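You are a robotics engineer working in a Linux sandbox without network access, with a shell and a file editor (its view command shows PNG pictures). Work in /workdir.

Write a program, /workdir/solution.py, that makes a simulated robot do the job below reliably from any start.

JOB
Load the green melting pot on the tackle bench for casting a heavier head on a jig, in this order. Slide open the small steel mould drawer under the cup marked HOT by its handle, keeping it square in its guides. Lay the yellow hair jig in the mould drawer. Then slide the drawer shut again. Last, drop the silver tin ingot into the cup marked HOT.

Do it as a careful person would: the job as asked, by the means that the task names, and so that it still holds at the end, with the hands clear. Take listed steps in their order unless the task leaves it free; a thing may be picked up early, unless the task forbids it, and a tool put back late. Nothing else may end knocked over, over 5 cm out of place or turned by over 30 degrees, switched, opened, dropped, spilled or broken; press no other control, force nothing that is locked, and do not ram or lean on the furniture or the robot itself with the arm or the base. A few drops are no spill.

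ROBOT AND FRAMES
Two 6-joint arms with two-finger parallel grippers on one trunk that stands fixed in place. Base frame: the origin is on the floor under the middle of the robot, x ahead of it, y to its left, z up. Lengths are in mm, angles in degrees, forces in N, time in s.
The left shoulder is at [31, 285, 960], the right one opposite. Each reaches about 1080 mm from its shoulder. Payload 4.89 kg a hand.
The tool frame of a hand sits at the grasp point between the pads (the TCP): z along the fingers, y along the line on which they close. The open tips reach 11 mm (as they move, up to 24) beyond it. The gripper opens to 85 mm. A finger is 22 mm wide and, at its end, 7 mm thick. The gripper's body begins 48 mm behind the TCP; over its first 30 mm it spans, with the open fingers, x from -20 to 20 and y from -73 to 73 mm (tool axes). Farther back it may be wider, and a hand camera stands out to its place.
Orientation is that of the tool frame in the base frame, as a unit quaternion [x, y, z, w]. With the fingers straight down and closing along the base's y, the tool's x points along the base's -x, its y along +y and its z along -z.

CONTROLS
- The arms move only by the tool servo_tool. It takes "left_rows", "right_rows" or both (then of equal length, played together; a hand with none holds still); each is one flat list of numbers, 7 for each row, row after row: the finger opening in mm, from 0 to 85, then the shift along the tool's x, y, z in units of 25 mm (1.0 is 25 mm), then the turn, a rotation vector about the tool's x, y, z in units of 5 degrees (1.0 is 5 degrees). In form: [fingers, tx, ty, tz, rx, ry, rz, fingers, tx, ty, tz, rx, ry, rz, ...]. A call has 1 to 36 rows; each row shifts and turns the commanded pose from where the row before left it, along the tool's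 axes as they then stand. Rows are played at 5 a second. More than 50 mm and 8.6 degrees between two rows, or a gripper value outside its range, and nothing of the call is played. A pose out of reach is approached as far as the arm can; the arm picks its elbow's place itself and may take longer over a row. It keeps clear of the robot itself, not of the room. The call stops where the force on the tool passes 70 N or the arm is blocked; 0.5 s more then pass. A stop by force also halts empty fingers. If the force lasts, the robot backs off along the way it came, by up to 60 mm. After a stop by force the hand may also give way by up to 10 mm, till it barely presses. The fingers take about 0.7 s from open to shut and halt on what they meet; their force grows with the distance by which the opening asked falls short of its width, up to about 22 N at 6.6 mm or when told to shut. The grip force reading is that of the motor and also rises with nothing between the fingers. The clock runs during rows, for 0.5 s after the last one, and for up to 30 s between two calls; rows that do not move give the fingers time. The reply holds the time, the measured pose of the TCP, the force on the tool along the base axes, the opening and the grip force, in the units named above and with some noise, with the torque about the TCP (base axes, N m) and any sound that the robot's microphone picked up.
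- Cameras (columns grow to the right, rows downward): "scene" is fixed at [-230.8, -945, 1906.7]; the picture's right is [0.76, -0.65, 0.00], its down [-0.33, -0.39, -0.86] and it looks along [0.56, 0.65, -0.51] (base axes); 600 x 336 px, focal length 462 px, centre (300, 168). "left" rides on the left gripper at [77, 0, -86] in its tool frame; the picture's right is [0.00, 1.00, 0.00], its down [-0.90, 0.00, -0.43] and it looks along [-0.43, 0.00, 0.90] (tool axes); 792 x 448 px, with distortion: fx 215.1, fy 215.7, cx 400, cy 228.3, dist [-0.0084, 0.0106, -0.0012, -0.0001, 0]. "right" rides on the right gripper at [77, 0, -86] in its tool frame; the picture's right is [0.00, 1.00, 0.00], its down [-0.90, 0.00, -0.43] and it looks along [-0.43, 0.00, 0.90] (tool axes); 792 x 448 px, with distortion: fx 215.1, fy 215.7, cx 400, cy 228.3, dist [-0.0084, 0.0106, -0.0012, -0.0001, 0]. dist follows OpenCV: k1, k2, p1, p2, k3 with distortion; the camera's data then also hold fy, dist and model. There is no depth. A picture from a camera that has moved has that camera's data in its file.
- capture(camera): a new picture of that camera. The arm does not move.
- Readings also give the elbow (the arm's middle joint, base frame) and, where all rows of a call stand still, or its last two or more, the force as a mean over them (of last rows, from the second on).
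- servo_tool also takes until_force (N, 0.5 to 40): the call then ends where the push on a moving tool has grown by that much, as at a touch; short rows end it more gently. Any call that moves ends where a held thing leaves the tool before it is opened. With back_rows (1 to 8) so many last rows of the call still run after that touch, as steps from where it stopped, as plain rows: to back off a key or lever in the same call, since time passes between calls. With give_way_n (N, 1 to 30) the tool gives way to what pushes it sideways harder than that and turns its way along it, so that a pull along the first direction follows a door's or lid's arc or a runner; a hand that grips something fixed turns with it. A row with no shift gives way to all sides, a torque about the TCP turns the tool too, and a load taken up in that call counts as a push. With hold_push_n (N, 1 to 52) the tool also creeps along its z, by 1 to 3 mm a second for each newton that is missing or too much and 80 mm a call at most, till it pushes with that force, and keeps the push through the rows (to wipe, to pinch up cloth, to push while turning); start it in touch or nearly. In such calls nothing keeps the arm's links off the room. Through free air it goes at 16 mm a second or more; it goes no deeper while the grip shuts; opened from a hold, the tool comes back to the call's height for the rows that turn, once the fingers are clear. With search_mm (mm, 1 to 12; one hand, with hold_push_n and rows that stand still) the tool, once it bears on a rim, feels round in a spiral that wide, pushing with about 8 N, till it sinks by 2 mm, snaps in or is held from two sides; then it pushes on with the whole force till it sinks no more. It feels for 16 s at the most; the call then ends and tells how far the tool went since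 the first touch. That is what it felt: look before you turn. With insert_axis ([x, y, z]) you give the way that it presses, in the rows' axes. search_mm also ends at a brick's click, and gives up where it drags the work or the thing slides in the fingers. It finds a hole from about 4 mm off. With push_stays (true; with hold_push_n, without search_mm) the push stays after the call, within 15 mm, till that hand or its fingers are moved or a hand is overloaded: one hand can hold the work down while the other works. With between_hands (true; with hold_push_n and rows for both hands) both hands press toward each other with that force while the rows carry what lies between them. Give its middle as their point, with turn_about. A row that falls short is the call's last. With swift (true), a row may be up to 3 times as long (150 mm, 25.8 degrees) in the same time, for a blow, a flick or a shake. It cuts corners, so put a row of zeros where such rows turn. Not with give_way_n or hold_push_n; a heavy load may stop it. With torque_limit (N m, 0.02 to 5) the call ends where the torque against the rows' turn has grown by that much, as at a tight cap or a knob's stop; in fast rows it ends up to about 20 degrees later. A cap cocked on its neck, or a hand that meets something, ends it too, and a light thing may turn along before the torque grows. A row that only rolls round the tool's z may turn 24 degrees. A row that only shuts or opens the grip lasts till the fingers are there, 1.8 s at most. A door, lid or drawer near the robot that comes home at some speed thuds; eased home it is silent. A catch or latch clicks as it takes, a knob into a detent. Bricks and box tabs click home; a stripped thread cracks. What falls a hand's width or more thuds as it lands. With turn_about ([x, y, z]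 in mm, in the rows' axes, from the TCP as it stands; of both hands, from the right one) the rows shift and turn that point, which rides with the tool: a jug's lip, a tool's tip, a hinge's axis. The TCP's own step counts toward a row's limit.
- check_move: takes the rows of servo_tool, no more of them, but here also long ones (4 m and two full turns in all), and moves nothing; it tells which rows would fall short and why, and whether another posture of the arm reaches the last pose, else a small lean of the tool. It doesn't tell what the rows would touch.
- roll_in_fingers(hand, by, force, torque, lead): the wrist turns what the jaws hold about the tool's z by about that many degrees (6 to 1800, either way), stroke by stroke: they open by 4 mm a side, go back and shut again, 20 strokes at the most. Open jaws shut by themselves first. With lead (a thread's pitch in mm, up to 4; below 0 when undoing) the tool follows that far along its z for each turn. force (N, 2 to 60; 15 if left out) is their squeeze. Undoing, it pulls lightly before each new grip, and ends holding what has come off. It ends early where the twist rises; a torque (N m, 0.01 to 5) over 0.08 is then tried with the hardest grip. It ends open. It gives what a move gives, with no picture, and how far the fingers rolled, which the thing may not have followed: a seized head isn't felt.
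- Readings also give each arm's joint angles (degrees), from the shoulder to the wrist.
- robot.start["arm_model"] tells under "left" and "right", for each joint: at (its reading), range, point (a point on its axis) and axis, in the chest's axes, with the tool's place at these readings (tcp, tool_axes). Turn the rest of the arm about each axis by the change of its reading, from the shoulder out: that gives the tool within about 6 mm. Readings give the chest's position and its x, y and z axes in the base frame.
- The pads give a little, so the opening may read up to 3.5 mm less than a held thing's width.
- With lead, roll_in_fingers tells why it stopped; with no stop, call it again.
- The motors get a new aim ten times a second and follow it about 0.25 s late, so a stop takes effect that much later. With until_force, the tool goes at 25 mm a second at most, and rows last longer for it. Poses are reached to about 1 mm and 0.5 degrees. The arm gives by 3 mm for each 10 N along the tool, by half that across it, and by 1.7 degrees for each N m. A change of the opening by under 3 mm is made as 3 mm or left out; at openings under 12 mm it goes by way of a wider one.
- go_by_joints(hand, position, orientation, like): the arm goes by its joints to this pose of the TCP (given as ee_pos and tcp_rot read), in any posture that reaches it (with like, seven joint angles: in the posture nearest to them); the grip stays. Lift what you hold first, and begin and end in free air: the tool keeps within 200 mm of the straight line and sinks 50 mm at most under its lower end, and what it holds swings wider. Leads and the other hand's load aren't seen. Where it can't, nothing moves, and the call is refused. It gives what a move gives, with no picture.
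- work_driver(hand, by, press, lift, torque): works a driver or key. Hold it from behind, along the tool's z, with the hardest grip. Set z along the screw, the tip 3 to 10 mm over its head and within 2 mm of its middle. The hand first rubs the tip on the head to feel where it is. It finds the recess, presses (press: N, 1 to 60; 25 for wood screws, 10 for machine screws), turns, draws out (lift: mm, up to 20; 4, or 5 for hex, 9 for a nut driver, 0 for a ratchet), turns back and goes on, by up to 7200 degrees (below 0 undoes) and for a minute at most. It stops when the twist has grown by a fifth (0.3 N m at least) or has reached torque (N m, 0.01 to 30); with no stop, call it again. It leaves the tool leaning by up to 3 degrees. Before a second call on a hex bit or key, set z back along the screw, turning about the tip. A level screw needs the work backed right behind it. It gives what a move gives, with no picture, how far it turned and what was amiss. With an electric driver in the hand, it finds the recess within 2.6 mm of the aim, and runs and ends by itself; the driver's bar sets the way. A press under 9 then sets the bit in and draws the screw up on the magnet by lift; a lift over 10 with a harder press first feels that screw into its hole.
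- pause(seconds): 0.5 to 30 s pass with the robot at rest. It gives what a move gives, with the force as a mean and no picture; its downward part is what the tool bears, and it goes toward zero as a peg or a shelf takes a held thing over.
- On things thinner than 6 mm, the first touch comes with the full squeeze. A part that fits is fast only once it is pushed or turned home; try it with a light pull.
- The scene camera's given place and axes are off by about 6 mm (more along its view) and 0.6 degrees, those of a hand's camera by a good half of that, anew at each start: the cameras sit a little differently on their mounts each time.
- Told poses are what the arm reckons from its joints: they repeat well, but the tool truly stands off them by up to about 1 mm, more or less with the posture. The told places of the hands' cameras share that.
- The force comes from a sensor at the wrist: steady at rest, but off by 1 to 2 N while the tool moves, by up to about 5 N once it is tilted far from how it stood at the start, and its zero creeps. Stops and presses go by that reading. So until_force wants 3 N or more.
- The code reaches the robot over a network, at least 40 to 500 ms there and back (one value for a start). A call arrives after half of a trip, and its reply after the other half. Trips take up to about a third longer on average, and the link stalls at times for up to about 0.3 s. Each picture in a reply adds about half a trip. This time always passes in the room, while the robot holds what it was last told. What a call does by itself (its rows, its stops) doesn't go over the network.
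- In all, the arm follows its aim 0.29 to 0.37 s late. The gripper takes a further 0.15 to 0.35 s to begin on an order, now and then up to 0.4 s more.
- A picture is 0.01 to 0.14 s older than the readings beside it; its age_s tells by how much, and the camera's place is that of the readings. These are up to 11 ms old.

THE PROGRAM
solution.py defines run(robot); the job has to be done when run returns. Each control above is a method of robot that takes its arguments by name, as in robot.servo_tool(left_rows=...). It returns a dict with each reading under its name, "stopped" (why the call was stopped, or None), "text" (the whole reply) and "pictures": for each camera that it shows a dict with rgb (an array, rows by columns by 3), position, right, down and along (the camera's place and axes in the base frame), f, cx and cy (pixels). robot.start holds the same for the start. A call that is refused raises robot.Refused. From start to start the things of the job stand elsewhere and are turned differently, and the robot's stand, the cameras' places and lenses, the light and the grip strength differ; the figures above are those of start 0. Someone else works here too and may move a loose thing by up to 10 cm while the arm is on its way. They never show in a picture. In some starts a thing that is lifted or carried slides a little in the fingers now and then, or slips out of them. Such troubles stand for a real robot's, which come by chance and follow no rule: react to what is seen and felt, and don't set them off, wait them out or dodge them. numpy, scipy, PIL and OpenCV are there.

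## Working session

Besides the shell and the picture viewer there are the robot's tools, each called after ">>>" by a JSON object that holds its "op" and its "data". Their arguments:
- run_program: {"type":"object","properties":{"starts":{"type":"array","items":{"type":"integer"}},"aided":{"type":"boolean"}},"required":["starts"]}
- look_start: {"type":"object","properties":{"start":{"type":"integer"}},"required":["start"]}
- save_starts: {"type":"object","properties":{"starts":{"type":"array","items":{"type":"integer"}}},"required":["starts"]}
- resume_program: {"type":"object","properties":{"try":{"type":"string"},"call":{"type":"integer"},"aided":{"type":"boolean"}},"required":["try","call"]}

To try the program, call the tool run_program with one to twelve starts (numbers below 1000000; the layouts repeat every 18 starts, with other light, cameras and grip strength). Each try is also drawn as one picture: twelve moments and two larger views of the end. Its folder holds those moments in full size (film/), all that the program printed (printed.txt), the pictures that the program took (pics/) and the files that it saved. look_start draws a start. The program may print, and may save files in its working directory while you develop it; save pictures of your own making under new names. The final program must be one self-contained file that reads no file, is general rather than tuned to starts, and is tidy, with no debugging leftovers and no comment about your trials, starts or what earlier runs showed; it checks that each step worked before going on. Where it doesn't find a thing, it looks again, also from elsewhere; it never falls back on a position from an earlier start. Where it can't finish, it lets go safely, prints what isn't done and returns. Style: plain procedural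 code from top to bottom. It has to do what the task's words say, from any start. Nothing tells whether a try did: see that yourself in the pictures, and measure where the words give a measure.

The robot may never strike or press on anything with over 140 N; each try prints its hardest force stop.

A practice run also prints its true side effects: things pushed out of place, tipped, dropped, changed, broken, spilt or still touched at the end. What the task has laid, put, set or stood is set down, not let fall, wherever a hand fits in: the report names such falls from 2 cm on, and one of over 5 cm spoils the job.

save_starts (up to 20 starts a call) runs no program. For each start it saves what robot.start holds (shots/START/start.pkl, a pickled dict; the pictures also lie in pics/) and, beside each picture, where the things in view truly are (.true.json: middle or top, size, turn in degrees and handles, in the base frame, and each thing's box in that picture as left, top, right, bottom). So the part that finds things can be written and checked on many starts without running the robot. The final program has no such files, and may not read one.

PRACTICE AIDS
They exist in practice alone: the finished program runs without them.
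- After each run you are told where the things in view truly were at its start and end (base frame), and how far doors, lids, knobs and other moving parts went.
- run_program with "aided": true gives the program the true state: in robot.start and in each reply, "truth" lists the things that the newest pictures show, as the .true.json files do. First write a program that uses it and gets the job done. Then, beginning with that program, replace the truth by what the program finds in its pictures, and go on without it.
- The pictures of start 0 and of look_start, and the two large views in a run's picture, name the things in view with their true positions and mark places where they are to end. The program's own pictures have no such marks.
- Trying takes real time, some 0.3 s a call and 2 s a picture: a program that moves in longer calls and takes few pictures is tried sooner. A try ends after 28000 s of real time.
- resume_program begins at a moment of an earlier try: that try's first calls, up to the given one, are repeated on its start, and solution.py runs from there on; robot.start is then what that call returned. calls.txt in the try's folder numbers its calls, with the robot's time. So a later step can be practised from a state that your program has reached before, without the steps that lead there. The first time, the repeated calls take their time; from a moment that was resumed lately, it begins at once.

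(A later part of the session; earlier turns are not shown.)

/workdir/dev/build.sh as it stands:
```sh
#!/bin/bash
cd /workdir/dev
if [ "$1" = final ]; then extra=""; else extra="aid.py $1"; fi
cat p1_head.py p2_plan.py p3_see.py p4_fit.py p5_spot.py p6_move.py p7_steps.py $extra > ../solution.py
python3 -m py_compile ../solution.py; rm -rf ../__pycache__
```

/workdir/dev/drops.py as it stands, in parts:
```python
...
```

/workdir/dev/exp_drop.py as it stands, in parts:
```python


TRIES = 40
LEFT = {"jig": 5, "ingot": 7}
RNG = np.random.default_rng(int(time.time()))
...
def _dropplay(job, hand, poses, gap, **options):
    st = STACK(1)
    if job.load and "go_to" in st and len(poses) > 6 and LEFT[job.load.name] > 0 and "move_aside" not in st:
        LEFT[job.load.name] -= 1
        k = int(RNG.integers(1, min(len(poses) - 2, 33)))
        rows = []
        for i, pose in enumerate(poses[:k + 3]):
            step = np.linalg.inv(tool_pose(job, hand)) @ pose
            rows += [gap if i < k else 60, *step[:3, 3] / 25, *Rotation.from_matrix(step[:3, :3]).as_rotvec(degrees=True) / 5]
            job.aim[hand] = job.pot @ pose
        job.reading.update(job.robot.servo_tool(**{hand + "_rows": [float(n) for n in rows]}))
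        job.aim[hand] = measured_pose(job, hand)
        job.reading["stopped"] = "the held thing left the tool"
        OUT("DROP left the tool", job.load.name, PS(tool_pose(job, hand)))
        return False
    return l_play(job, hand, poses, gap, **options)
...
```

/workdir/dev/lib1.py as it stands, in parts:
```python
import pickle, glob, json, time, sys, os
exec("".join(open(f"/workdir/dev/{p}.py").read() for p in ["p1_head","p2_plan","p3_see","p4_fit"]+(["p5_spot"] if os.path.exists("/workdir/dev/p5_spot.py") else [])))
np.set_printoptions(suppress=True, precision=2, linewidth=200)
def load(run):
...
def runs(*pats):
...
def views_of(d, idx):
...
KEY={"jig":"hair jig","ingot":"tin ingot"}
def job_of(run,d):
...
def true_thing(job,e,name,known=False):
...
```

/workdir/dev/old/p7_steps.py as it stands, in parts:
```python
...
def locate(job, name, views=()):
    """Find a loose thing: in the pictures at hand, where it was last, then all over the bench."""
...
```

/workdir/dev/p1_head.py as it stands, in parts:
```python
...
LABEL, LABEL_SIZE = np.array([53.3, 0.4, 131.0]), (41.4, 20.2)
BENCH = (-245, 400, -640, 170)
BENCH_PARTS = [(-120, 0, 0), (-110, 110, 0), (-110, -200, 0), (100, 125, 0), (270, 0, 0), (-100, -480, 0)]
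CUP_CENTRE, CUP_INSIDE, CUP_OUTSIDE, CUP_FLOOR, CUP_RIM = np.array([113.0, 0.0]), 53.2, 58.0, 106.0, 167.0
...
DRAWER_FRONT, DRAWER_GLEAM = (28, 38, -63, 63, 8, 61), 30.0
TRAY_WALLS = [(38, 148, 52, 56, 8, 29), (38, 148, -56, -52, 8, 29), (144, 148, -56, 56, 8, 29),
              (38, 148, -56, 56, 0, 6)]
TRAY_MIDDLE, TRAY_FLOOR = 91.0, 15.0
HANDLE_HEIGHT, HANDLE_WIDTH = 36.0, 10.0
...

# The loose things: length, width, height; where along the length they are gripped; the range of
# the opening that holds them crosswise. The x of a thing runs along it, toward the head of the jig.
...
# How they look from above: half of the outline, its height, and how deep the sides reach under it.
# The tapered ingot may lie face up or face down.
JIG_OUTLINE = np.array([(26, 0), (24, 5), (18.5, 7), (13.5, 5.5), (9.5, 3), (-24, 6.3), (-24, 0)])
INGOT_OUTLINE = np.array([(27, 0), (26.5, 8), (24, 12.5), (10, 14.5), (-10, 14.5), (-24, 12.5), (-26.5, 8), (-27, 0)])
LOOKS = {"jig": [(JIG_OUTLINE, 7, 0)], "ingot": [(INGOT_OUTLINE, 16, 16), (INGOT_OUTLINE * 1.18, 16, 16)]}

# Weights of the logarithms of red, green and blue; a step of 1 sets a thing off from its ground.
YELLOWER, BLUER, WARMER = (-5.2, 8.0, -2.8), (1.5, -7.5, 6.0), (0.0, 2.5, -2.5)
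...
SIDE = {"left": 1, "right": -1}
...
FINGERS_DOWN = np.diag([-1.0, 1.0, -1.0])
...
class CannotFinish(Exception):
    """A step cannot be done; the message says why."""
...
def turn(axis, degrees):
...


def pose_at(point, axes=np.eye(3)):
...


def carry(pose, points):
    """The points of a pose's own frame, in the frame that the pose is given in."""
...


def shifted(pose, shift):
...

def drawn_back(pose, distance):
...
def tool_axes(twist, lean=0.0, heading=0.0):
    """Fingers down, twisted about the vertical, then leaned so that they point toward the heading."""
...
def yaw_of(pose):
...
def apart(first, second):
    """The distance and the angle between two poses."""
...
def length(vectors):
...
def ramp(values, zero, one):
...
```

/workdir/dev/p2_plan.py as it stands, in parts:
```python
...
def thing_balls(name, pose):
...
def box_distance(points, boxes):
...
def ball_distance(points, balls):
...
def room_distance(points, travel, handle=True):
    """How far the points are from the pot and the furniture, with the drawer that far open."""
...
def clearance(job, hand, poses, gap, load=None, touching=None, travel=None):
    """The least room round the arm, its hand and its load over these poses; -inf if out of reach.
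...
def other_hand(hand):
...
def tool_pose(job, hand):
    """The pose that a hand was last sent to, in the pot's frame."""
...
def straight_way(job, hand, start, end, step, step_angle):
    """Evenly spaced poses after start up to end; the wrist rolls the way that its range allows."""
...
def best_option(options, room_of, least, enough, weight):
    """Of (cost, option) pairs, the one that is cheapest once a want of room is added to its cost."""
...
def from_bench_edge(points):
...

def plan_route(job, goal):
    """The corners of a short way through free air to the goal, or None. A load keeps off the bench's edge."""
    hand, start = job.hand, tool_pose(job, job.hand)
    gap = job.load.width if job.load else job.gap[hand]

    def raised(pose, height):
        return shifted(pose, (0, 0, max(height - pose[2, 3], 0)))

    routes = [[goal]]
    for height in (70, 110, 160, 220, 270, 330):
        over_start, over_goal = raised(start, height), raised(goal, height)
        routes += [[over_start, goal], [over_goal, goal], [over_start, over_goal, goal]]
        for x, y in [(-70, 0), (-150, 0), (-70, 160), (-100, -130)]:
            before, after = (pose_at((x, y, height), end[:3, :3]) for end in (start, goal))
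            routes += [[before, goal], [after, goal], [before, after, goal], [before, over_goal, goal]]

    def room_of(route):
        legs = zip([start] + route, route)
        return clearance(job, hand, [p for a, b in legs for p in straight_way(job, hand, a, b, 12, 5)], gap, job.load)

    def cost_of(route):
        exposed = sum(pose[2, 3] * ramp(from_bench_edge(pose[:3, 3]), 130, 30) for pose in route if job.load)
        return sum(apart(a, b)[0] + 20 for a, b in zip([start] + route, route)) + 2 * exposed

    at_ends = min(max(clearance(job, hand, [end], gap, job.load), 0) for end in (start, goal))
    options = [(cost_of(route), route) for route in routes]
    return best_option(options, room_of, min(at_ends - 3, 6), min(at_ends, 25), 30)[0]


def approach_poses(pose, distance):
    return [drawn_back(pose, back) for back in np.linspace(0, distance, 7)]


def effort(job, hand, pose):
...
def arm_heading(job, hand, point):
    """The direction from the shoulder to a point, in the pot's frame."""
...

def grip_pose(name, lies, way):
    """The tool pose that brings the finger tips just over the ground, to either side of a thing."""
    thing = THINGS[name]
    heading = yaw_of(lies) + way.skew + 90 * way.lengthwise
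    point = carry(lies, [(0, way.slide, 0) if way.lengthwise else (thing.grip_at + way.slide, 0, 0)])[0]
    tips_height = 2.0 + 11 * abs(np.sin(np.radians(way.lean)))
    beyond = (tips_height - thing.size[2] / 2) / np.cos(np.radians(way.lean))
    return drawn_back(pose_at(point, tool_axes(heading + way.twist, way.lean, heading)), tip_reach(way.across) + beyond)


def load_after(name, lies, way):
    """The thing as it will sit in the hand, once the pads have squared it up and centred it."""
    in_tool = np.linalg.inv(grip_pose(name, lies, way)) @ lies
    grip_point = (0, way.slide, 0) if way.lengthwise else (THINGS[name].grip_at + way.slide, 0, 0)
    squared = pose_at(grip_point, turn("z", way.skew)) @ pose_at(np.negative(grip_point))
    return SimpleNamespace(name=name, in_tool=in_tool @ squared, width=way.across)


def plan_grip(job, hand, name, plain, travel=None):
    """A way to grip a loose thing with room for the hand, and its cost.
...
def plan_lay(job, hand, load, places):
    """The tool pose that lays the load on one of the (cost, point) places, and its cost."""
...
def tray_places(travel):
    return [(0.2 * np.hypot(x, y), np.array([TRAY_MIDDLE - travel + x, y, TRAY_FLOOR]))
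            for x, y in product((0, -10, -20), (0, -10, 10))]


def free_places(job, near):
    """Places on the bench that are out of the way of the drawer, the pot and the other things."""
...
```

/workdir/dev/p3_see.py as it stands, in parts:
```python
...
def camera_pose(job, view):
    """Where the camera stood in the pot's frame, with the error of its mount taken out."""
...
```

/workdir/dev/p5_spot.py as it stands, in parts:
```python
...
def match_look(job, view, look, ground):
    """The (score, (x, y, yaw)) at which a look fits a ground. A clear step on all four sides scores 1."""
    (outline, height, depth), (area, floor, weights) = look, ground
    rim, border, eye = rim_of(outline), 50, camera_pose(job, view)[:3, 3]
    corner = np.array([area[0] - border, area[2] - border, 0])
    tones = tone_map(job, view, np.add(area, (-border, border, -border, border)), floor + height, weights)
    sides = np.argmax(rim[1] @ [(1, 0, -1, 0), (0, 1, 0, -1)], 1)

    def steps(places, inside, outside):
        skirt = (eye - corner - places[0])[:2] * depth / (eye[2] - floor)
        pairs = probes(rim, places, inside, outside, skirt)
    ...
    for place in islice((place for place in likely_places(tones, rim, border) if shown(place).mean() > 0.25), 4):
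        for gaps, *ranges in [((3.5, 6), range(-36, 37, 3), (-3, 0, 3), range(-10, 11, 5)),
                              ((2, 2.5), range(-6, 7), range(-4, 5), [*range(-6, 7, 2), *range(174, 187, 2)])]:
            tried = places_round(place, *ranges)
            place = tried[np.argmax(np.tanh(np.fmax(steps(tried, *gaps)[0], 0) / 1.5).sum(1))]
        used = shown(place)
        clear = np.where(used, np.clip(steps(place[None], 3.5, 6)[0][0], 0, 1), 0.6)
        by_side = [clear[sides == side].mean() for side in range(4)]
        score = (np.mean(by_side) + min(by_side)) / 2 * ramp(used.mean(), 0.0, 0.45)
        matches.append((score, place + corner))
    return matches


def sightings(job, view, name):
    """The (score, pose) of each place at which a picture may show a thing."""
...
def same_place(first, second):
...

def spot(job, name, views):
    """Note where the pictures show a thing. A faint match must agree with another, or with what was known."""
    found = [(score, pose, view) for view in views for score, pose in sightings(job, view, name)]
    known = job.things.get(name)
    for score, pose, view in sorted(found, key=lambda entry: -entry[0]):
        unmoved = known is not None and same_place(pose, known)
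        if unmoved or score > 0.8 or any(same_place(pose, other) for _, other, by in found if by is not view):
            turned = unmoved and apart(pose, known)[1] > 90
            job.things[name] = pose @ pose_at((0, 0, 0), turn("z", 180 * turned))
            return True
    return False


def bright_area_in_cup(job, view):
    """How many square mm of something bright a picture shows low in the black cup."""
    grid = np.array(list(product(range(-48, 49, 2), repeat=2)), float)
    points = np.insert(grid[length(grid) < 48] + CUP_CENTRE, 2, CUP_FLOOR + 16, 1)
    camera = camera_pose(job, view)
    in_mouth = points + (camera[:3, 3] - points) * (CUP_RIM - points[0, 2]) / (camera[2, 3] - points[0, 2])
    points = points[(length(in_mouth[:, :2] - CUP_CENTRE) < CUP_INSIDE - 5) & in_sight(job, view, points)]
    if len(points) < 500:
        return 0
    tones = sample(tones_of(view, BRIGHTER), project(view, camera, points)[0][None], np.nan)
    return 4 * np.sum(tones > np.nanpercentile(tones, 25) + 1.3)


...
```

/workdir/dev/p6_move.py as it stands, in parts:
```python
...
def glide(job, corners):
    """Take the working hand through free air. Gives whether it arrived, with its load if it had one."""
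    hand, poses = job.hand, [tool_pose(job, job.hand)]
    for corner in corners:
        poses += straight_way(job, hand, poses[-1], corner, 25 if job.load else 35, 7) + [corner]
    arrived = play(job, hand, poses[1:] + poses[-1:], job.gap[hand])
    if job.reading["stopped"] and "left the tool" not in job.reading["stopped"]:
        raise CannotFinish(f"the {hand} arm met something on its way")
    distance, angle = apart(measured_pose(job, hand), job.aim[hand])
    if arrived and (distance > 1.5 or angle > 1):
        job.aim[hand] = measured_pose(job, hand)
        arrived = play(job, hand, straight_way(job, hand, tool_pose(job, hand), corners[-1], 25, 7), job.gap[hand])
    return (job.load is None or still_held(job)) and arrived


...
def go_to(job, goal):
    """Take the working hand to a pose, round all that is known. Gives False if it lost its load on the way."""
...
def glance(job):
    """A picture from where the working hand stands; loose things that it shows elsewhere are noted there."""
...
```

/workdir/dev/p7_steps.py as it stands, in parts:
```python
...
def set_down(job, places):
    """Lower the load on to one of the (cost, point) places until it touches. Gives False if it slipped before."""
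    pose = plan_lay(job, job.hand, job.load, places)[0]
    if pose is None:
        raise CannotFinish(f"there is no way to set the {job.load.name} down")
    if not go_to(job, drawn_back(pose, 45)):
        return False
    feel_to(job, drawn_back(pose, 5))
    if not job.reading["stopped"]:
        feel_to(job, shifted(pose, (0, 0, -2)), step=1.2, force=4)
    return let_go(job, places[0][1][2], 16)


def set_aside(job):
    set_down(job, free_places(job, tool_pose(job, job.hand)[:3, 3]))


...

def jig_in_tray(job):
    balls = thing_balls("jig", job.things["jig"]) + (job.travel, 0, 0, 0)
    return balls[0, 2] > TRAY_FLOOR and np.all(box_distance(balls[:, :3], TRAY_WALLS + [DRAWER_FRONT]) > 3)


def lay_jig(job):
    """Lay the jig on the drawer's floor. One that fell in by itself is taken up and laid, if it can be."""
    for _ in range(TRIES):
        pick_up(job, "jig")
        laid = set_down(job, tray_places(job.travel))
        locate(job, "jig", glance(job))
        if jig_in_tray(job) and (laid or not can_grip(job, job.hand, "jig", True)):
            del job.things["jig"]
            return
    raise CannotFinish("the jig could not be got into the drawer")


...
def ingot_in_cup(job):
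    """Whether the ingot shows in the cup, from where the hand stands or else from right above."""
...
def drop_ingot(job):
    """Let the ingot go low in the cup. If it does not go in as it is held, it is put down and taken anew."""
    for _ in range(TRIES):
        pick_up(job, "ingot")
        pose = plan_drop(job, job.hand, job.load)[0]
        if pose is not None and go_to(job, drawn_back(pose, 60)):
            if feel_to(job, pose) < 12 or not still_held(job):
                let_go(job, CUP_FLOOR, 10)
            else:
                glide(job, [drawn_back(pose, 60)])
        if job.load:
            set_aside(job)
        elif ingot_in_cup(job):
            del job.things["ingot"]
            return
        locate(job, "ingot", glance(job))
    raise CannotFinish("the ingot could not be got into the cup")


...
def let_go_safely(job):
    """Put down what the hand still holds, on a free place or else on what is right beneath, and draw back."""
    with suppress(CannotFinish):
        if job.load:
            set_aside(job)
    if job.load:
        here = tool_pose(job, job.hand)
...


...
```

View /workdir/dev/h13.png

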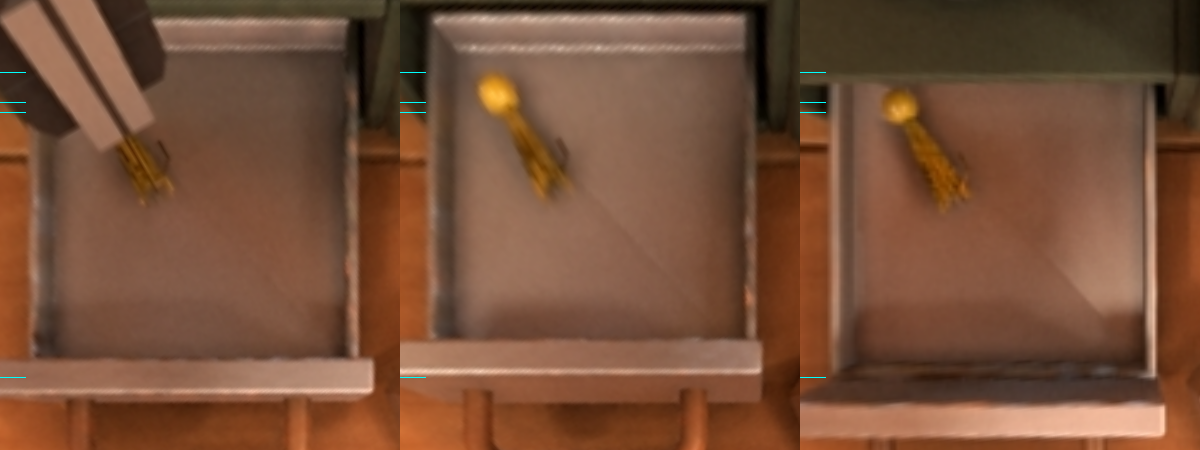

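```bash
cd /workdir/dev; python3 - <<'E'
s=open('p1_head.py').read()
s=s.replace('''TRAY_WALLS = [(38, 148, 52, 56, 8, 29), (38, 148, -56, -52, 8, 29), (144, 148, -56, 56, 8, 29),
              (38, 148, -56, 56, 0, 6)]
TRAY_MIDDLE, TRAY_FLOOR = 91.0, 15.0''','''TRAY_WALLS = [(38, 173, 52, 56, 8, 29), (38, 173, -56, -52, 8, 29), (38, 173, -56, 56, 0, 6)]
TRAY_MIDDLE, TRAY_FLOOR = 95.0, 15.0''')
open('p1_head.py','w').write(s)
s=open('p2_plan.py').read()
i=s.index('def plan_route'); j=s.index('def approach_poses')
s=s[:i]+'''def plan_route(job, goal):
    """The corners of a short way through free air to the goal, or None.

    A load is carried low and away from the bench's edge, as far as that can be done.
    """
    hand, start = job.hand, tool_pose(job, job.hand)
    gap = job.load.width if job.load else job.gap[hand]
    detours = [[(-70, 0)], [(-150, 0)], [(-70, 160)], [(-100, -130)], [(-30, 105)], [(-30, -105)],
               [(-150, 105), (-30, 105)], [(-150, -105), (-30, -105)]]
    routes = [[goal]]
    for height in (72, 90, 110, 160, 220, 270, 330):
        over_start, over_goal = (shifted(end, (0, 0, max(height - end[2, 3], 0))) for end in (start, goal))
        routes += [[over_start, goal], [over_goal, goal], [over_start, over_goal, goal]]
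        for detour in detours:
            before, after = ([pose_at((x, y, height), end[:3, :3]) for x, y in detour] for end in (start, goal))
            routes += [before + [goal], after + [goal], before + after[-1:] + [goal], before + [over_goal, goal]]

    def room_of(route):
        legs = zip([start] + route, route)
        return clearance(job, hand, [p for a, b in legs for p in straight_way(job, hand, a, b, 12, 5)], gap, job.load)

    def cost_of(route):
        corners = np.array([start] + route)[:, :3, 3]
        points = np.linspace(corners[:-1], corners[1:], 7)
        risk = np.maximum(points[..., 2] - 70, 0) / 40 + 3 * ramp(from_bench_edge(points), 90, 10)
        return length(np.diff(corners, axis=0)) @ (1 + risk.mean(0) * bool(job.load)) + 20 * len(route)

    at_ends = min(max(clearance(job, hand, [end], gap, job.load), 0) for end in (start, goal))
    options = [(cost_of(route), route) for route in routes]
    return best_option(options, room_of, min(at_ends - 3, 6), min(at_ends, 15 if job.load else 25), 30)[0]


'''+s[j:]
open('p2_plan.py','w').write(s)
s=open('p6_move.py').read()
s=s.replace("25 if job.load else 35, 7)","35, 7)").replace("corners[-1], 25, 7)","corners[-1], 35, 7)")
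open('p6_move.py','w').write(s)
E
cat > off14.py <<'E'
exec(open('lib1.py').read())
r="013_start41"; d=load(r); job=job_of(r,d); e=d["rec"][-1]
job.things=dict(e["things"]); job.travel=109; job.missed=[]; job.hand="left"; job.gap={"left":0,"right":85}
job.aim={"left":e["tool"],"right":pose_at((300,-430,1290),FINGERS_DOWN)}
print(job.pot, job.things)
way,c=plan_grip(job,"left","jig",True); print(way,c)
way=SimpleNamespace(lengthwise=False,lean=-30,slide=5,skew=0,twist=180,across=18,gap=36)
lies=job.things.pop("jig"); L=load_after("jig",lies,way); print(L.in_tool)
print(plan_lay(job,"left",L,tray_places(109)))
lean_in_hand = np.degrees(np.arctan2(L.in_tool[0, 2], -L.in_tool[2, 2])); print(lean_in_hand)
point=tray_places(109)[0][1]
for twist in range(0,360,30):
  out=[]
  for lean in (0,10,20):
    axes = tool_axes(twist, lean, arm_heading(job, "left", point)) @ turn("y", lean_in_hand)
    pose = pose_at(point - axes @ L.in_tool[:3, 3] + (0,0,7), axes)
    out.append(round(clearance(job,"left",approach_poses(pose,70),34,L),1))
  print(twist,out,(axes@L.in_tool[:3,:3])[:,2])
E
python3 off14.py
```

```text
[[  1.     0.     0.   704.69]
 [ -0.     1.     0.   100.83]
 [  0.     0.     1.   860.08]
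 [  0.     0.     0.     1.  ]] {'jig': array([[  -0.84,   -0.54,    0.  ,  -11.14],
       [   0.54,   -0.84,    0.  , -181.22],
       [   0.  ,    0.  ,    1.  ,    7.  ],
       [   0.  ,    0.  ,    0.  ,    1.  ]]), 'ingot': array([[   0.97,   -0.24,    0.  , -221.6 ],
       [   0.24,    0.97,    0.  , -161.28],
       [   0.  ,    0.  ,    1.  ,    8.  ],
       [   0.  ,    0.  ,    0.  ,    1.  ]])}
namespace(lengthwise=False, lean=-30, slide=0, skew=0, twist=180, across=18, gap=36.0) 4.5474619428395195
[[  0.87  -0.    -0.5  -14.72]
 [ -0.    -1.     0.     0.  ]
 [ -0.5    0.    -0.87  33.48]
 [  0.     0.     0.     1.  ]]
(None, inf)
-29.999999999999993
0 [-3.0, -10.5, -12.5] [-0.31  0.15  0.94]
30 [-7.1, -12.3, -11.7] [-0.31  0.15  0.94]
60 [-7.0, -11.1, -12.1] [-0.31  0.15  0.94]
90 [-18.5, -5.1, -5.5] [-0.31  0.15  0.94]
120 [-59.7, -49.2, -32.9] [-0.31  0.15  0.94]
150 [-inf, -inf, -inf] [-0.31  0.15  0.94]
180 [-inf, -inf, -inf] [-0.31  0.15  0.94]
210 [-33.7, -39.8, -45.9] [-0.31  0.15  0.94]
240 [-28.4, -23.5, -11.4] [-0.31  0.15  0.94]
270 [-23.7, -6.4, -9.8] [-0.31  0.15  0.94]
300 [-7.0, -11.9, -12.2] [-0.31  0.15  0.94]
330 [-7.1, -12.3, -11.7] [-0.31  0.15  0.94]
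```

```bash
cd /workdir/dev; python3 - <<'E'
s=open('p7_steps.py').read()
s=s.replace('''    """Lower the load on to one of the (cost, point) places until it touches. Gives False if it slipped before."""
    pose = plan_lay(job, job.hand, job.load, places)[0]
    if pose is None:
        raise CannotFinish(f"there is no way to set the {job.load.name} down")
    if not go_to(job, drawn_back(pose, 45)):
        return False
''','''    """Lower the load on to one of the (cost, point) places until it touches, and let go.

    Gives False if there is no room for that, or if the load slipped out before.
    """
    pose = plan_lay(job, job.hand, job.load, places)[0]
    if pose is None or not go_to(job, drawn_back(pose, 32)):
        return False
''')
s=s.replace('''    set_down(job, free_places(job, tool_pose(job, job.hand)[:3, 3]))
''','''    """Put what the hand still holds on a free place of the bench."""
    if job.load:
        set_down(job, free_places(job, tool_pose(job, job.hand)[:3, 3]))
    if job.load:
        raise CannotFinish(f"there is no room to set the {job.load.name} down")
''')
s=s.replace('''        laid = set_down(job, tray_places(job.travel))
''','''        laid = set_down(job, tray_places(job.travel))
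        set_aside(job)
''')
s=s.replace('''        if job.load:
            set_aside(job)
        elif ingot_in_cup(job):
''','''        if job.load is None and ingot_in_cup(job):
''')
s=s.replace('''            return
        locate(job, "ingot", glance(job))''','''            return
        set_aside(job)
        locate(job, "ingot", glance(job))''')
s=s.replace('''    with suppress(CannotFinish):
        if job.load:
            set_aside(job)
''','''    with suppress(CannotFinish):
        set_aside(job)
''')
s=s.replace('''def jig_in_tray(job):
    balls = thing_balls("jig", job.things["jig"]) + (job.travel, 0, 0, 0)
    return balls[0, 2] > TRAY_FLOOR and np.all(box_distance(balls[:, :3], TRAY_WALLS + [DRAWER_FRONT]) > 3)
''','''def jig_in_tray(job):
    centres = thing_balls("jig", job.things["jig"])[:, :3] + (job.travel, 0, 0)
    return centres[0, 2] > TRAY_FLOOR and np.all(box_distance(centres, TRAY_WALLS + [DRAWER_FRONT]) > 2)
''')
open('p7_steps.py','w').write(s)
s=open('p2_plan.py').read()
s=s.replace("for x, y in product((0, -10, -20), (0, -10, 10))]","for x, y in product((0, -8, -16, -24), (0, -10, 10))]")
open('p2_plan.py','w').write(s)
s=open('p1_head.py').read()
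s=s.replace('''# The tapered ingot may lie face up or face down.''','''# The tapered ingot may lie face up, face down or on its side.''')
s=s.replace('''LOOKS = {"jig": [(JIG_OUTLINE, 7, 0)], "ingot": [(INGOT_OUTLINE, 16, 16), (INGOT_OUTLINE * 1.18, 16, 16)]}''','''LOOKS = {"jig": [(JIG_OUTLINE, 7, 0)],
         "ingot": [(INGOT_OUTLINE, 16, 16), (INGOT_OUTLINE * 1.18, 16, 16), (INGOT_OUTLINE * (1.1, 0.6), 32, 32)]}''')
open('p1_head.py','w').write(s)
s=open('exp_drop.py').read()
s=s.replace('len(poses) > 6','len(poses) > 4').replace('LEFT = {"jig": 5, "ingot": 7}','LEFT = {"jig": 4, "ingot": 6}').replace("min(len(poses) - 2, 33)","min(len(poses) - 3, 33)")
open('exp_drop.py','w').write(s)
E
./build.sh exp_drop.py
```

```text
(no output)
```

>>> {"op": "run_program", "data": {"starts": [41,42,45,48,51], "aided": true}}

```text
start 41: the program ran to its end; ended at 365 s after 172 calls; force stops 0; side effects: none; picture: runs/014_start41/film.png
truly, at the start (base frame, mm): sinker mould slide middle [773.0, 100.0, 886.0], slid to 0.0 (shut 0.0, open 109.0); hair jig middle [693.0, -82.0, 867.0], turned 146.0 degrees; tin ingot middle [482.0, -60.0, 868.0], turned 12.0 degrees; melting pot middle [816.0, 55.0, 943.0], turned 90.0 degrees; pour lever middle [741.0, 174.0, 1056.0], turned to -0.0 degrees (shut 0.0, open 22.0)
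truly, at the end (base frame, mm): sinker mould slide middle [773.0, 100.0, 886.0], slid to 0.0 (shut 0.0, open 109.0); tin ingot middle [713.0, -70.0, 868.0], turned -58.0 degrees; melting pot middle [816.0, 55.0, 943.0], turned 90.0 degrees
truly, parts that move: sinker mould slide slides from 0 (shut) to 109 (open) mm: 0 at the start, 0 to 108.8 on the way, 0 at the end; pour lever turns from 0 (shut) to 22 (open) degrees: -0 at the start, -0 to -0 on the way, -0 at the end; melting pot dial turns from 0 (shut) to 200 (open) degrees: -0 at the start, -0 to -0 on the way, 0 at the end; curing box door turns from 0 (shut) to 110 (open) degrees: 0 at the start, 0 to 0 on the way, 0 at the end; midges drawer slides from 0 (shut) to 93 (open) mm: 0 at the start, 0 to 0 on the way, 0 at the end; leeches drawer slides from 0 (shut) to 93 (open) mm: 0 at the start, 0 to 0 on the way, 0 at the end; pike plugs drawer slides from 0 (shut) to 296 (open) mm: 0 at the start, 0 to 0 on the way, 0 at the end; curing start button slides from 0 (shut) to 4 (open) mm: -0 at the start, -0 to -0 on the way, -0 at the end
The jig slipped out of the fingers.
The jig slipped out of the fingers.
The jig slipped out of the fingers.
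The ingot slipped out of the fingers.
The ingot slipped out of the fingers.
The ingot slipped out of the fingers.
The ingot slipped out of the fingers.
The ingot slipped out of the fingers.
Stopped, as the ingot lies where no hand can grip it. Not done: drop the ingot into the cup; check that the drawer is still shut; draw the hand back.

start 42: the program ran to its end; ended at 196 s after 94 calls; force stops 0; side effects: none; picture: runs/014_start42/film.png
truly, at the start (base frame, mm): sinker mould slide middle [823.0, -50.0, 886.0], slid to 0.0 (shut 0.0, open 109.0); hair jig middle [691.0, -132.0, 867.0], turned 15.0 degrees; tin ingot middle [615.0, 53.0, 868.0], turned -138.0 degrees; melting pot middle [866.0, -95.0, 943.0], turned 90.0 degrees
truly, at the end (base frame, mm): 
truly, parts that move: sinker mould slide slides from 0 (shut) to 109 (open) mm: 0 at the start, 0 to 108.8 on the way, 0 at the end; pour lever turns from 0 (shut) to 22 (open) degrees: -0 at the start, -0 to -0 on the way, -0 at the end; melting pot dial turns from 0 (shut) to 200 (open) degrees: -0 at the start, -0 to -0 on the way, -0 at the end; curing box door turns from 0 (shut) to 110 (open) degrees: 0 at the start, 0 to 0 on the way, 0 at the end; midges drawer slides from 0 (shut) to 93 (open) mm: 0 at the start, 0 to 0 on the way, 0 at the end; leeches drawer slides from 0 (shut) to 93 (open) mm: 0 at the start, 0 to 0 on the way, 0 at the end; curing start button slides from 0 (shut) to 4 (open) mm: -0 at the start, -0 to -0 on the way, -0 at the end; pike plugs drawer slides from 0 (shut) to 296 (open) mm: 0 at the start, 0 to 0 on the way, 0 at the end
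The jig slipped out of the fingers.
The ingot slipped out of the fingers.
Done: the jig lies in the shut drawer and the ingot in the cup.

start 45: the program ran to its end; ended at 169 s after 77 calls; force stops 0; side effects: none; picture: runs/014_start45/film.png
truly, at the start (base frame, mm): sinker mould slide middle [723.0, 50.0, 886.0], slid to 0.0 (shut 0.0, open 109.0); hair jig middle [513.0, 47.0, 867.0], turned 56.0 degrees; tin ingot middle [581.0, -105.0, 868.0], turned 136.0 degrees; melting pot middle [765.0, 5.0, 943.0], turned 90.0 degrees; pour lever middle [691.0, 125.0, 1056.0], turned to -0.0 degrees (shut 0.0, open 22.0); curing box door middle [688.0, -268.0, 955.0], turned to 0.0 degrees (shut 0.0, open 110.0); wooden lure blank middle [457.0, -310.0, 871.0], turned -90.0 degrees; melting pot dial middle [673.0, -70.0, 900.0], turned to -0.0 degrees (shut 0.0, open 200.0)
truly, at the end (base frame, mm): sinker mould slide middle [723.0, 50.0, 886.0], slid to 0.0 (shut 0.0, open 109.0); hair jig middle [587.0, -60.0, 886.0], turned 177.0 degrees; tin ingot middle [581.0, -105.0, 868.0], turned 136.0 degrees; melting pot middle [765.0, 5.0, 943.0], turned 90.0 degrees; pot of red paint middle [457.0, -460.0, 885.0], turned -90.0 degrees
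truly, parts that move: sinker mould slide slides from 0 (shut) to 109 (open) mm: 0 at the start, 0 to 108.8 on the way, 0 at the end; pour lever turns from 0 (shut) to 22 (open) degrees: -0 at the start, -0 to -0 on the way, -0 at the end; curing box door turns from 0 (shut) to 110 (open) degrees: 0 at the start, 0 to 0 on the way, 0 at the end; melting pot dial turns from 0 (shut) to 200 (open) degrees: -0 at the start, -0 to -0 on the way, -0 at the end; midges drawer slides from 0 (shut) to 93 (open) mm: 0 at the start, 0 to 0 on the way, 0 at the end; leeches drawer slides from 0 (shut) to 93 (open) mm: 0 at the start, 0 to 0 on the way, 0 at the end; curing start button slides from 0 (shut) to 4 (open) mm: -0 at the start, -0 to -0 on the way, -0 at the end
The jig slipped out of the fingers.
Stopped, as the jig lies where no hand can grip it. Not done: lay the jig in the drawer; shut the drawer; drop the ingot into the cup; check that the drawer is still shut; draw the hand back.

start 48: the program ran to its end; ended at 402 s after 174 calls; force stops 0; side effects: none; picture: runs/014_start48/film.png
truly, at the start (base frame, mm): sinker mould slide middle [573.0, 0.0, 886.0], slid to 0.0 (shut 0.0, open 109.0); hair jig middle [270.0, -105.0, 867.0], turned -125.0 degrees; tin ingot middle [338.0, 84.0, 868.0], turned -156.0 degrees; melting pot middle [616.0, -45.0, 943.0], turned 90.0 degrees; pour lever middle [541.0, 75.0, 1056.0], turned to -0.0 degrees (shut 0.0, open 22.0); curing box door middle [538.0, -318.0, 955.0], turned to 0.0 degrees (shut 0.0, open 110.0); corn meal box middle [738.0, 314.0, 1105.0], turned -85.0 degrees; melting pot dial middle [523.0, -120.0, 900.0], turned to -0.0 degrees (shut 0.0, open 200.0); rolled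 oats box middle [733.0, 470.0, 1115.0], turned -102.0 degrees; curing start button middle [532.0, -445.0, 910.0], slid to -0.0 (shut 0.0, open 4.0)
truly, at the end (base frame, mm): sinker mould slide middle [573.0, 0.0, 886.0], slid to 0.0 (shut 0.0, open 109.0); tin ingot middle [628.0, 29.0, 1001.0], turned 7.0 degrees; melting pot middle [616.0, -45.0, 943.0], turned 90.0 degrees; wooden lure blank middle [348.0, -409.0, 871.0], turned -90.0 degrees; curing box door middle [538.0, -318.0, 955.0], turned to 0.0 degrees (shut 0.0, open 110.0); pot of red paint middle [348.0, -559.0, 885.0], turned -90.0 degrees; canning jar middle [735.0, 385.0, 1361.0], turned -95.0 degrees; canning jar middle [736.0, 480.0, 1361.0], turned -84.0 degrees; curing start button middle [532.0, -445.0, 910.0], slid to -0.0 (shut 0.0, open 4.0)
truly, parts that move: sinker mould slide slides from 0 (shut) to 109 (open) mm: 0 at the start, 0 to 108.8 on the way, 0 at the end; pour lever turns from 0 (shut) to 22 (open) degrees: -0 at the start, -0 to -0 on the way, -0 at the end; curing box door turns from 0 (shut) to 110 (open) degrees: 0 at the start, 0 to 0 on the way, 0 at the end; melting pot dial turns from 0 (shut) to 200 (open) degrees: -0 at the start, -0 to -0 on the way, -0 at the end; curing start button slides from 0 (shut) to 4 (open) mm: -0 at the start, -0 to -0 on the way, -0 at the end; leeches drawer slides from 0 (shut) to 93 (open) mm: 0 at the start, 0 to 0 on the way, 0 at the end; pike plugs drawer slides from 0 (shut) to 296 (open) mm: 0 at the start, 0 to 0 on the way, 0 at the end; bass plugs drawer slides from 0 (shut) to 296 (open) mm: 0 at the start, 0 to 0 on the way, 0 at the end
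The jig slipped out of the fingers.
The jig slipped out of the fingers.
The jig slipped out of the fingers.
The jig slipped out of the fingers.
The ingot slipped out of the fingers.
The ingot slipped out of the fingers.
The ingot slipped out of the fingers.
Done: the jig lies in the shut drawer and the ingot in the cup.

start 51: the program ran to its end; ended at 205 s after 96 calls; force stops 0; side effects: none; picture: runs/014_start51/film.png
truly, at the start (base frame, mm): sinker mould slide middle [973.0, 100.0, 886.0], slid to 0.0 (shut 0.0, open 109.0); hair jig middle [716.0, -73.0, 867.0], turned 12.0 degrees; tin ingot middle [724.0, 204.0, 868.0], turned -22.0 degrees; melting pot middle [1016.0, 55.0, 943.0], turned 90.0 degrees
truly, at the end (base frame, mm): sinker mould slide middle [864.0, 100.0, 886.0], slid to 108.7 (shut 0.0, open 109.0); hair jig middle [815.0, 103.0, 922.0], turned -179.0 degrees; sinker mould slide inside top [895.0, 100.0, 875.0], turned -90.0 degrees; tin ingot middle [724.0, 204.0, 868.0], turned -22.0 degrees; melting pot middle [1016.0, 55.0, 943.0], turned 90.0 degrees
truly, parts that move: sinker mould slide slides from 0 (shut) to 109 (open) mm: 0 at the start, 0 to 108.8 on the way, 108.7 at the end; pour lever turns from 0 (shut) to 22 (open) degrees: -0 at the start, -0 to -0 on the way, -0 at the end; melting pot dial turns from 0 (shut) to 200 (open) degrees: -0 at the start, -0 to -0 on the way, -0 at the end; curing box door turns from 0 (shut) to 110 (open) degrees: 0 at the start, 0 to 0 on the way, 0 at the end; midges drawer slides from 0 (shut) to 93 (open) mm: 0 at the start, 0 to 0 on the way, 0 at the end; leeches drawer slides from 0 (shut) to 93 (open) mm: 0 at the start, 0 to 0 on the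 way, 0 at the end; pike plugs drawer slides from 0 (shut) to 296 (open) mm: 0 at the start, 0 to 0 on the way, 0 at the end; curing start button slides from 0 (shut) to 4 (open) mm: -0 at the start, -0 to -0 on the way, -0 at the end
The jig slipped out of the fingers.
The jig slipped out of the fingers.
The jig slipped out of the fingers.
Stopped, as the jig was not found. Not done: lay the jig in the drawer; shut the drawer; drop the ingot into the cup; check that the drawer is still shut; draw the hand back.
```

```bash
cd /workdir; python3 dev/drops.py '014_*' | cut -c1-175
```

```text
== 014_start41
jig (-124 -115 56 y150) -> looks 4  - true (-83 -146 6 y-174) tilt 0 []  jigTrue(F,0,0,0,180,18,36.0)
jig (-30 -105 111 y-173) -> looks 3  (-54 -105 7 y-143) true (-52 -107 6 y-142) tilt 0 [(1.0, '(-54 -105 7 y  jigTrue(F,-10,0,0,180,18,36.0)
jig (-36 1 74 y-180) -> looks 2  MOVED (-26 -29 22 y-137) true (-26 -29 23 y-137) tilt 90 [(0.87, '(-26   leftthetoolingot(18-69219y-172)
ingot (18 -69 219 y-172) -> looks 4  - true (-20 -99 7 y14) tilt 0 [(0.75, '(-38 -104 8 y14)'), (0.73, '(-58  cup 0 cup 0 ingotTrue(F,-30,0,0,180,34,52.0)
ingot (-30 -105 220 y-165) -> looks 3  (-29 -107 8 y-170) true (-29 -108 7 y9) tilt 0 [(1.0, '(-54 -111 8 y3)'  cup 0 cup 0 ingotTrue(F,-20,0,0,180,34,52.0)
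ingot (64 -35 220 y-176) -> looks 4  (-43 -46 8 y62) true (-43 -46 7 y63) tilt 0 [(1.0, '(-45 -50 8 y-117)')  cup 0 cup 156 ingotTrue(F,10,0,0,0,34,52.0)
ingot (2 -40 219 y-135) -> looks 5  (-33 -175 8 y137) true (-43 -46 7 y63) tilt 0 [(1.0, '(-54 -161 8 y138)  cup 0 cup 0 ingotTrue(F,-20,0,0,180,34,52.0)
ingot (113 0 218 y165) -> looks 2  MOVED (315 -38 8 y76) true (9 -171 7 y-58) tilt 0 [(0.7, '(297 -51 8 y6  cup 0 cup 144
== 014_start42
jig (-15 -16 77 y-156) -> looks 1  MOVED (-32 -32 22 y6) true (-37 -33 24 y8) tilt 90 [(0.87, '(-32 -32 22  leftthetoolingot(101-5219y-165)
ingot (101 -5 219 y-165) -> looks 0   cup 2128
== 014_start45
jig (-31 -105 90 y-150) -> looks 6  MOVED (-69 -132 7 y-98) true (-67 -111 29 y177) tilt 90 [(0.99, '(-69 -  jigFNone
== 014_start48
jig (-30 -106 90 y-150) -> looks 3  (-45 -85 7 y-167) true (-44 -86 7 y-168) tilt 0 [(1.0, '(-45 -85 7 y-16  jigF(True,0,0,0,180,52,70.0)
jig (-58 -118 87 y154) -> looks 4  (-56 -121 7 y137) true (-57 -122 7 y136) tilt 0 [(1.0, '(-56 -121 7 y13  jigTrue(F,0,0,0,180,18,36.0)
jig (-30 -87 104 y150) -> looks 3  (-28 -112 7 y128) true (-30 -113 7 y127) tilt 0 [(1.0, '(-28 -112 7 y12  jigTrue(F,-10,0,0,180,18,36.0)
jig (-35 -1 75 y-180) -> looks 4  (-15 -19 22 y138) true (-17 -20 22 y139) tilt 0 [(1.0, '(-15 -19 22 y13  jigTrue(F,0,0,0,180,18,36.0)
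ingot (-86 14 195 y-155) -> looks 4  (-115 24 8 y48) true (-114 26 17 y-132) tilt 90 [(0.94, '(-115 24 8 y48  cup 0 cup 0 ingotTrue(F,0,0,0,0,34,52.0)
ingot (-71 -1 220 y-130) -> looks 4  (-94 -3 8 y-135) true (-94 -1 17 y-138) tilt 90 [(0.97, '(-94 -3 8 y-13  cup 0 cup 0 ingotTrue(F,0,0,0,180,34,52.0)
ingot (114 -0 214 y-150) -> looks 0   cup 892
== 014_start51
jig (-48 -19 106 y-153) -> looks 6  (-194 -2 7 y152) true (-194 -4 9 y152) tilt 0 [(1.0, '(-194 -2 7 y152)'  jigTrue(F,0,0,0,180,18,36.0)
jig (-127 -1 109 y158) -> looks 3  (-137 34 7 y152) true (-138 33 9 y152) tilt 0 [(0.93, '(-137 34 7 y152)  jigTrue(F,-10,0,0,180,18,36.0)
jig (-35 0 110 y180) -> looks 13  - true (-89 3 64 y-179) tilt 61 [(0.66, '(-94 -33 7 y123)'), (0.64, '(- 
```

```bash
cd /workdir/dev; python3 - <<'E'
s=open('p1_head.py').read()
i=s.index("# The loose things:"); j=s.index("# Weights of the log")
s=s[:i]+'''# The loose things: length, width and height; the places along the length where they may be gripped;
# the range of the opening that holds them crosswise. The x of a thing runs along it.
THINGS = {
    "jig": SimpleNamespace(size=(52, 18, 14), slides=(0, 6, -6, 12, -12, 17, -17), holds=(10, 21)),
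    "ingot": SimpleNamespace(size=(64, 34, 16), slides=(0, 8, -8, 15, -15, 22, -22), holds=(12, 38)),
}

# How they look from above: half of the outline, its height, how deep the sides reach under it, and
# how likely it is. The tapered ingot lies face up, face down or, seldom, on its side.
JIG_OUTLINE = np.array([(26, 0), (24, 5), (18.5, 7), (13.5, 5.5), (9.5, 3), (-24, 6.3), (-24, 0)])
INGOT_OUTLINE = np.array([(27, 0), (26.5, 8), (24, 12.5), (10, 14.5), (-10, 14.5), (-24, 12.5), (-26.5, 8), (-27, 0)])
LOOKS = {"jig": [(JIG_OUTLINE, 7, 0, 1.0)],
         "ingot": [(INGOT_OUTLINE, 16, 16, 1.0), (INGOT_OUTLINE * 1.18, 16, 16, 1.0),
                   (INGOT_OUTLINE * (1.1, 0.6), 32, 32, 0.8)]}

'''+s[j:]
s=s.replace("BENCH = (-245, 400, -640, 170)","BENCH = (-245, 240, -640, 170)").replace(" (270, 0, 0),","")
open('p1_head.py','w').write(s)
s=open('p5_spot.py').read()
s=s.replace("(outline, height, depth), (area","(outline, height, depth, likelihood), (area")
s=s.replace("score = (np.mean(by_side) + min(by_side)) / 2 * ramp","score = likelihood * (np.mean(by_side) + min(by_side)) / 2 * ramp")
open('p5_spot.py','w').write(s)
s=open('p2_plan.py').read()
s=s.replace('''def grip_pose(name, lies, way):
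    """The tool pose that brings the finger tips just over the ground, to either side of a thing."""
    thing = THINGS[name]
    heading = yaw_of(lies) + way.skew + 90 * way.lengthwise
    point = carry(lies, [(0, way.slide, 0) if way.lengthwise else (thing.grip_at + way.slide, 0, 0)])[0]
''','''def grip_point(way):
    return np.array([0, way.slide, 0] if way.lengthwise else [way.slide, 0, 0])


def grip_pose(name, lies, way):
    """The tool pose that brings the finger tips just over the ground, to either side of a thing."""
    heading = yaw_of(lies) + way.skew + 90 * way.lengthwise
    point = carry(lies, [grip_point(way)])[0]
''').replace("(tips_height - thing.size[2] / 2)","(tips_height - THINGS[name].size[2] / 2)")
s=s.replace('''    grip_point = (0, way.slide, 0) if way.lengthwise else (THINGS[name].grip_at + way.slide, 0, 0)
    squared = pose_at(grip_point, turn("z", way.skew)) @ pose_at(np.negative(grip_point))
''','''    squared = pose_at(grip_point(way), turn("z", way.skew)) @ pose_at(-grip_point(way))
''')
s=s.replace('''    thing = THINGS[name]
    _, wide, high = thing.size
    in_tool = pose_at((thing.grip_at, 0, tip_reach''','''    _, wide, high = THINGS[name].size
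    in_tool = pose_at((0, 0, tip_reach''')
open('p2_plan.py','w').write(s)
E
grep -n grip_at p*.py
cat > mc1.py <<'E'
exec(open('lib1.py').read())
rng=np.random.default_rng(int(sys.argv[1])); N=int(sys.argv[2])
R=runs("007_*","008_*","009_*"); J=[]
for r in R:
    d=load(r); job=job_of(r,d); hand=d["rec"][-1]["camera"]; e=d["rec"][-1]
    st=d["rec"][5]["things"]
    J.append((r,job.pot,hand,st))
bad=0;n=0;pl=0
t0=time.time()
while n<N:
    r,pot,hand,st=J[rng.integers(len(J))]; name=["jig","ingot"][rng.integers(2)]
    if name not in st: continue
    job=SimpleNamespace(pot=pot,travel=109.0 if name=="jig" else 0.0,hand=hand,missed=[],load=None,things=dict(st) if name=="jig" else {})
    job.aim={h:pose_at((300,430*SIDE[h],1290),FINGERS_DOWN) for h in SIDE}
    a=rng.uniform(0,2*np.pi); p=st[name][:3,3]+rng.uniform(50,100)*np.array([np.cos(a),np.sin(a),0])
    P=pose_at(p,turn("z",rng.uniform(0,360))); b=thing_balls(name,P)
    if from_bench_edge(p)<10 or (room_distance(b[:,:3],job.travel)-b[:,3]).min()<2: continue
    if name=="jig" and (box_distance(b[:,:3],[(-81,38,-56,56,0,60)])-b[:,3]).min()<2: continue
    if any(o!=name and (ball_distance(b[:,:3],thing_balls(o,q))-b[:,3]).min()<2 for o,q in job.things.items()): continue
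    job.things[name]=P; n+=1
    if plan_grip(job,hand,name,True)[0] is not None: continue
    pl+=1
    if any(plan_grip(job,h,name,False)[0] is not None for h in (hand,other_hand(hand))): continue
    if name=="jig":
        job.travel=0.0
        if any(plan_grip(job,h,name,False)[0] is not None for h in (hand,other_hand(hand))): print("  shut helps",p.round()); continue
    bad+=1; print(r,name,p.round(),round(yaw_of(P)),flush=True)
print(n,"not plain",pl,"ungrippable",bad,time.time()-t0)
E
(timeout 560 python3 mc1.py 1 200 > mc1a.txt &  timeout 560 python3 mc1.py 2 200 > mc1b.txt; wait); cat mc1a.txt mc1b.txt
```

```text
008_start1 ingot [159. 138.  10.] -89
200 not plain 16 ungrippable 1 16.41148543357849
200 not plain 11 ungrippable 0 10.409942865371704
```

```bash
cd /workdir/dev; python3 - <<'E'
s=open('p5_spot.py').read()
s=s.replace('''    """Note where the pictures show a thing. A faint match must agree with another, or with what was known."""
''','''    """Note where the pictures show a thing, if they do.

    A faint match must agree with what was known, or with a match in a picture from elsewhere.
    """
''')
s=s.replace('''        if unmoved or score > 0.8 or any(same_place(pose, other) for _, other, by in found if by is not view):
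''','''        agreed = any(same_place(pose, other) and apart(view.told, by.told)[0] > 80 for _, other, by in found)
        if unmoved or agreed or score > 0.8:
''')
open('p5_spot.py','w').write(s)
E
cat > ev1.py <<'E'
exec(open('lib1.py').read())
part=int(sys.argv[1]); out=[]
for r in runs(*sys.argv[2:])[part::2]:
    d=load(r); job=job_of(r,d)
    for i,e in enumerate(d["rec"]):
        if e["load"] or i<2 or not e["truth"]: continue
        job.travel=float(e["travel"]); v=views_of(d,[i])[0]
        for name in THINGS:
            T=true_thing(job,e,name,True); inview=true_thing(job,e,name) is not None
            S=sightings(job,v,name)
            out.append(dict(run=r,i=i,name=name,T=T,inview=inview,S=S,eye=camera_pose(job,v)[:3,3],where=e["where"],tilt=e["known"].get(KEY[name],{}).get("tilt")))
pickle.dump(out,open(f"ev1_{part}.pkl","wb"))
E
(OMP_NUM_THREADS=1 python3 ev1.py 0 '012_*' '013_*' '014_*' & OMP_NUM_THREADS=1 python3 ev1.py 1 '012_*' '013_*' '014_*'; wait)
cat > ev1r.py <<'E'
exec(open('lib1.py').read())
O=pickle.load(open("ev1_0.pkl","rb"))+pickle.load(open("ev1_1.pkl","rb"))
for name in THINGS:
    F=[];err=[];wrongbest=[]
    for o in O:
        if o["name"]!=name or o["T"] is None: continue
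        S=sorted(o["S"],key=lambda s:-s[0])
        for sc,p in S:
            if length((p-o["T"])[:2,3])>45 and sc>0.68 and (o["inview"] or not S or sc<0.85): F.append((round(sc,2),o["run"][4:],o["i"],p[:2,3].round().astype(int).tolist()))
        if S and o["inview"] and S[0][0]>0.8:
            e=length((S[0][1]-o["T"])[:2,3]); err.append(e)
            if e>7: wrongbest.append((o["run"][4:],o["i"],round(S[0][0],2),round(e),o["tilt"],round(length(o["eye"][:2]-o["T"][:2,3])/o["eye"][2],1)))
    print(name,"n",len(err),"err pct",np.percentile(err,[50,90,97]),"\n false",sorted(F,reverse=True)[:14],"\n wrong best",wrongbest[:30])
E
python3 ev1r.py
```

```text
jig n 146 err pct [ 2.33  6.16 19.94] 
 false [] 
 wrong best [('start47', 12, np.float64(1.0), 19, 90, np.float64(0.8)), ('start47', 17, np.float64(1.0), 20, 90, np.float64(0.8)), ('start47', 22, np.float64(0.88), 20, 90, np.float64(1.0)), ('start47', 23, np.float64(0.99), 17, 90, np.float64(0.6)), ('start47', 28, np.float64(1.0), 20, 90, np.float64(0.8)), ('start47', 29, np.float64(1.0), 17, 90, np.float64(0.6)), ('start47', 33, np.float64(0.88), 21, 90, np.float64(1.0)), ('start47', 34, np.float64(0.99), 17, 90, np.float64(0.6)), ('start47', 38, np.float64(0.88), 21, 90, np.float64(1.0)), ('start47', 50, np.float64(0.8), 21, 90, np.float64(0.7)), ('start47', 71, np.float64(0.83), 16, 90, np.float64(0.6)), ('start42', 10, np.float64(0.9), 8, 0, np.float64(1.3)), ('start45', 15, np.float64(1.0), 19, 90, np.float64(0.6)), ('start45', 16, np.float64(0.99), 22, 90, np.float64(0.8))]
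ingot n 190 err pct [1.42 2.68 5.19] 
 false [(np.float64(1.0), 'start47', 81, [-52, -579]), (np.float64(0.95), 'start47', 21, [-52, -582]), (np.float64(0.95), 'start47', 15, [-55, -582]), (np.float64(0.9), 'start47', 41, [-54, -582]), (np.float64(0.89), 'start47', 15, [-56, -585]), (np.float64(0.88), 'start51', 29, [-25, -505]), (np.float64(0.85), 'start47', 41, [-46, -581]), (np.float64(0.84), 'start47', 86, [-37, -549]), (np.float64(0.83), 'start51', 29, [-31, -525]), (np.float64(0.82), 'start47', 86, [-54, -558]), (np.float64(0.82), 'start47', 40, [-42, -573]), (np.float64(0.81), 'start47', 86, [-31, -551]), (np.float64(0.81), 'start40', 63, [-197, -529]), (np.float64(0.8), 'start47', 86, [-49, -556])] 
 wrong best [('start47', 86, np.float64(0.84), 447, 0, np.float64(1.0)), ('start40', 63, np.float64(0.81), 788, 90, np.float64(2.6)), ('start40', 80, np.float64(0.8), 761, 90, np.float64(2.7)), ('start51', 29, np.float64(0.88), 628, 0, np.float64(2.1))]
```

```bash
cd /workdir/dev; python3 - <<'E'
s=open('p5_spot.py').read()
i=s.index("def spot("); j=s.index("def bright_area_in_cup")
s=s[:i]+'''def spot(job, name, views):
    """Note where the pictures show a thing, if they do. A match counts for less far from its last place.

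    A faint match must agree with that place, or with a match in a picture from elsewhere.
    """
    known = job.things.get(name)
    found = [(score if known is None else score - max(apart(pose, known)[0] - 120, 0) / 1000, pose, view)
             for view in views for score, pose in sightings(job, view, name)]
    for score, pose, view in sorted(found, key=lambda entry: -entry[0]):
        unmoved = known is not None and same_place(pose, known)
        agreed = any(same_place(pose, other) and apart(view.told, by.told)[0] > 80 for _, other, by in found)
        if unmoved or agreed or score > 0.8:
            turned = unmoved and apart(pose, known)[1] > 90
            job.things[name] = pose @ pose_at((0, 0, 0), turn("z", 180 * turned))
            return True
    return False


'''+s[j:]
open('p5_spot.py','w').write(s)
s=open('p1_head.py').read()
s=s.replace("BENCH = (-245, 240, -640, 170)","BENCH = (-245, 240, -440, 170)").replace("(-100, -480, 0)","(-100, -340, 0)")
open('p1_head.py','w').write(s)
E
grep -n BENCH p1_head.py; ./build.sh exp_drop.py
```

```text
40:BENCH = (-245, 240, -440, 170)
41:BENCH_PARTS = [(-120, 0, 0), (-110, 110, 0), (-110, -200, 0), (100, 125, 0), (-100, -340, 0)]
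```

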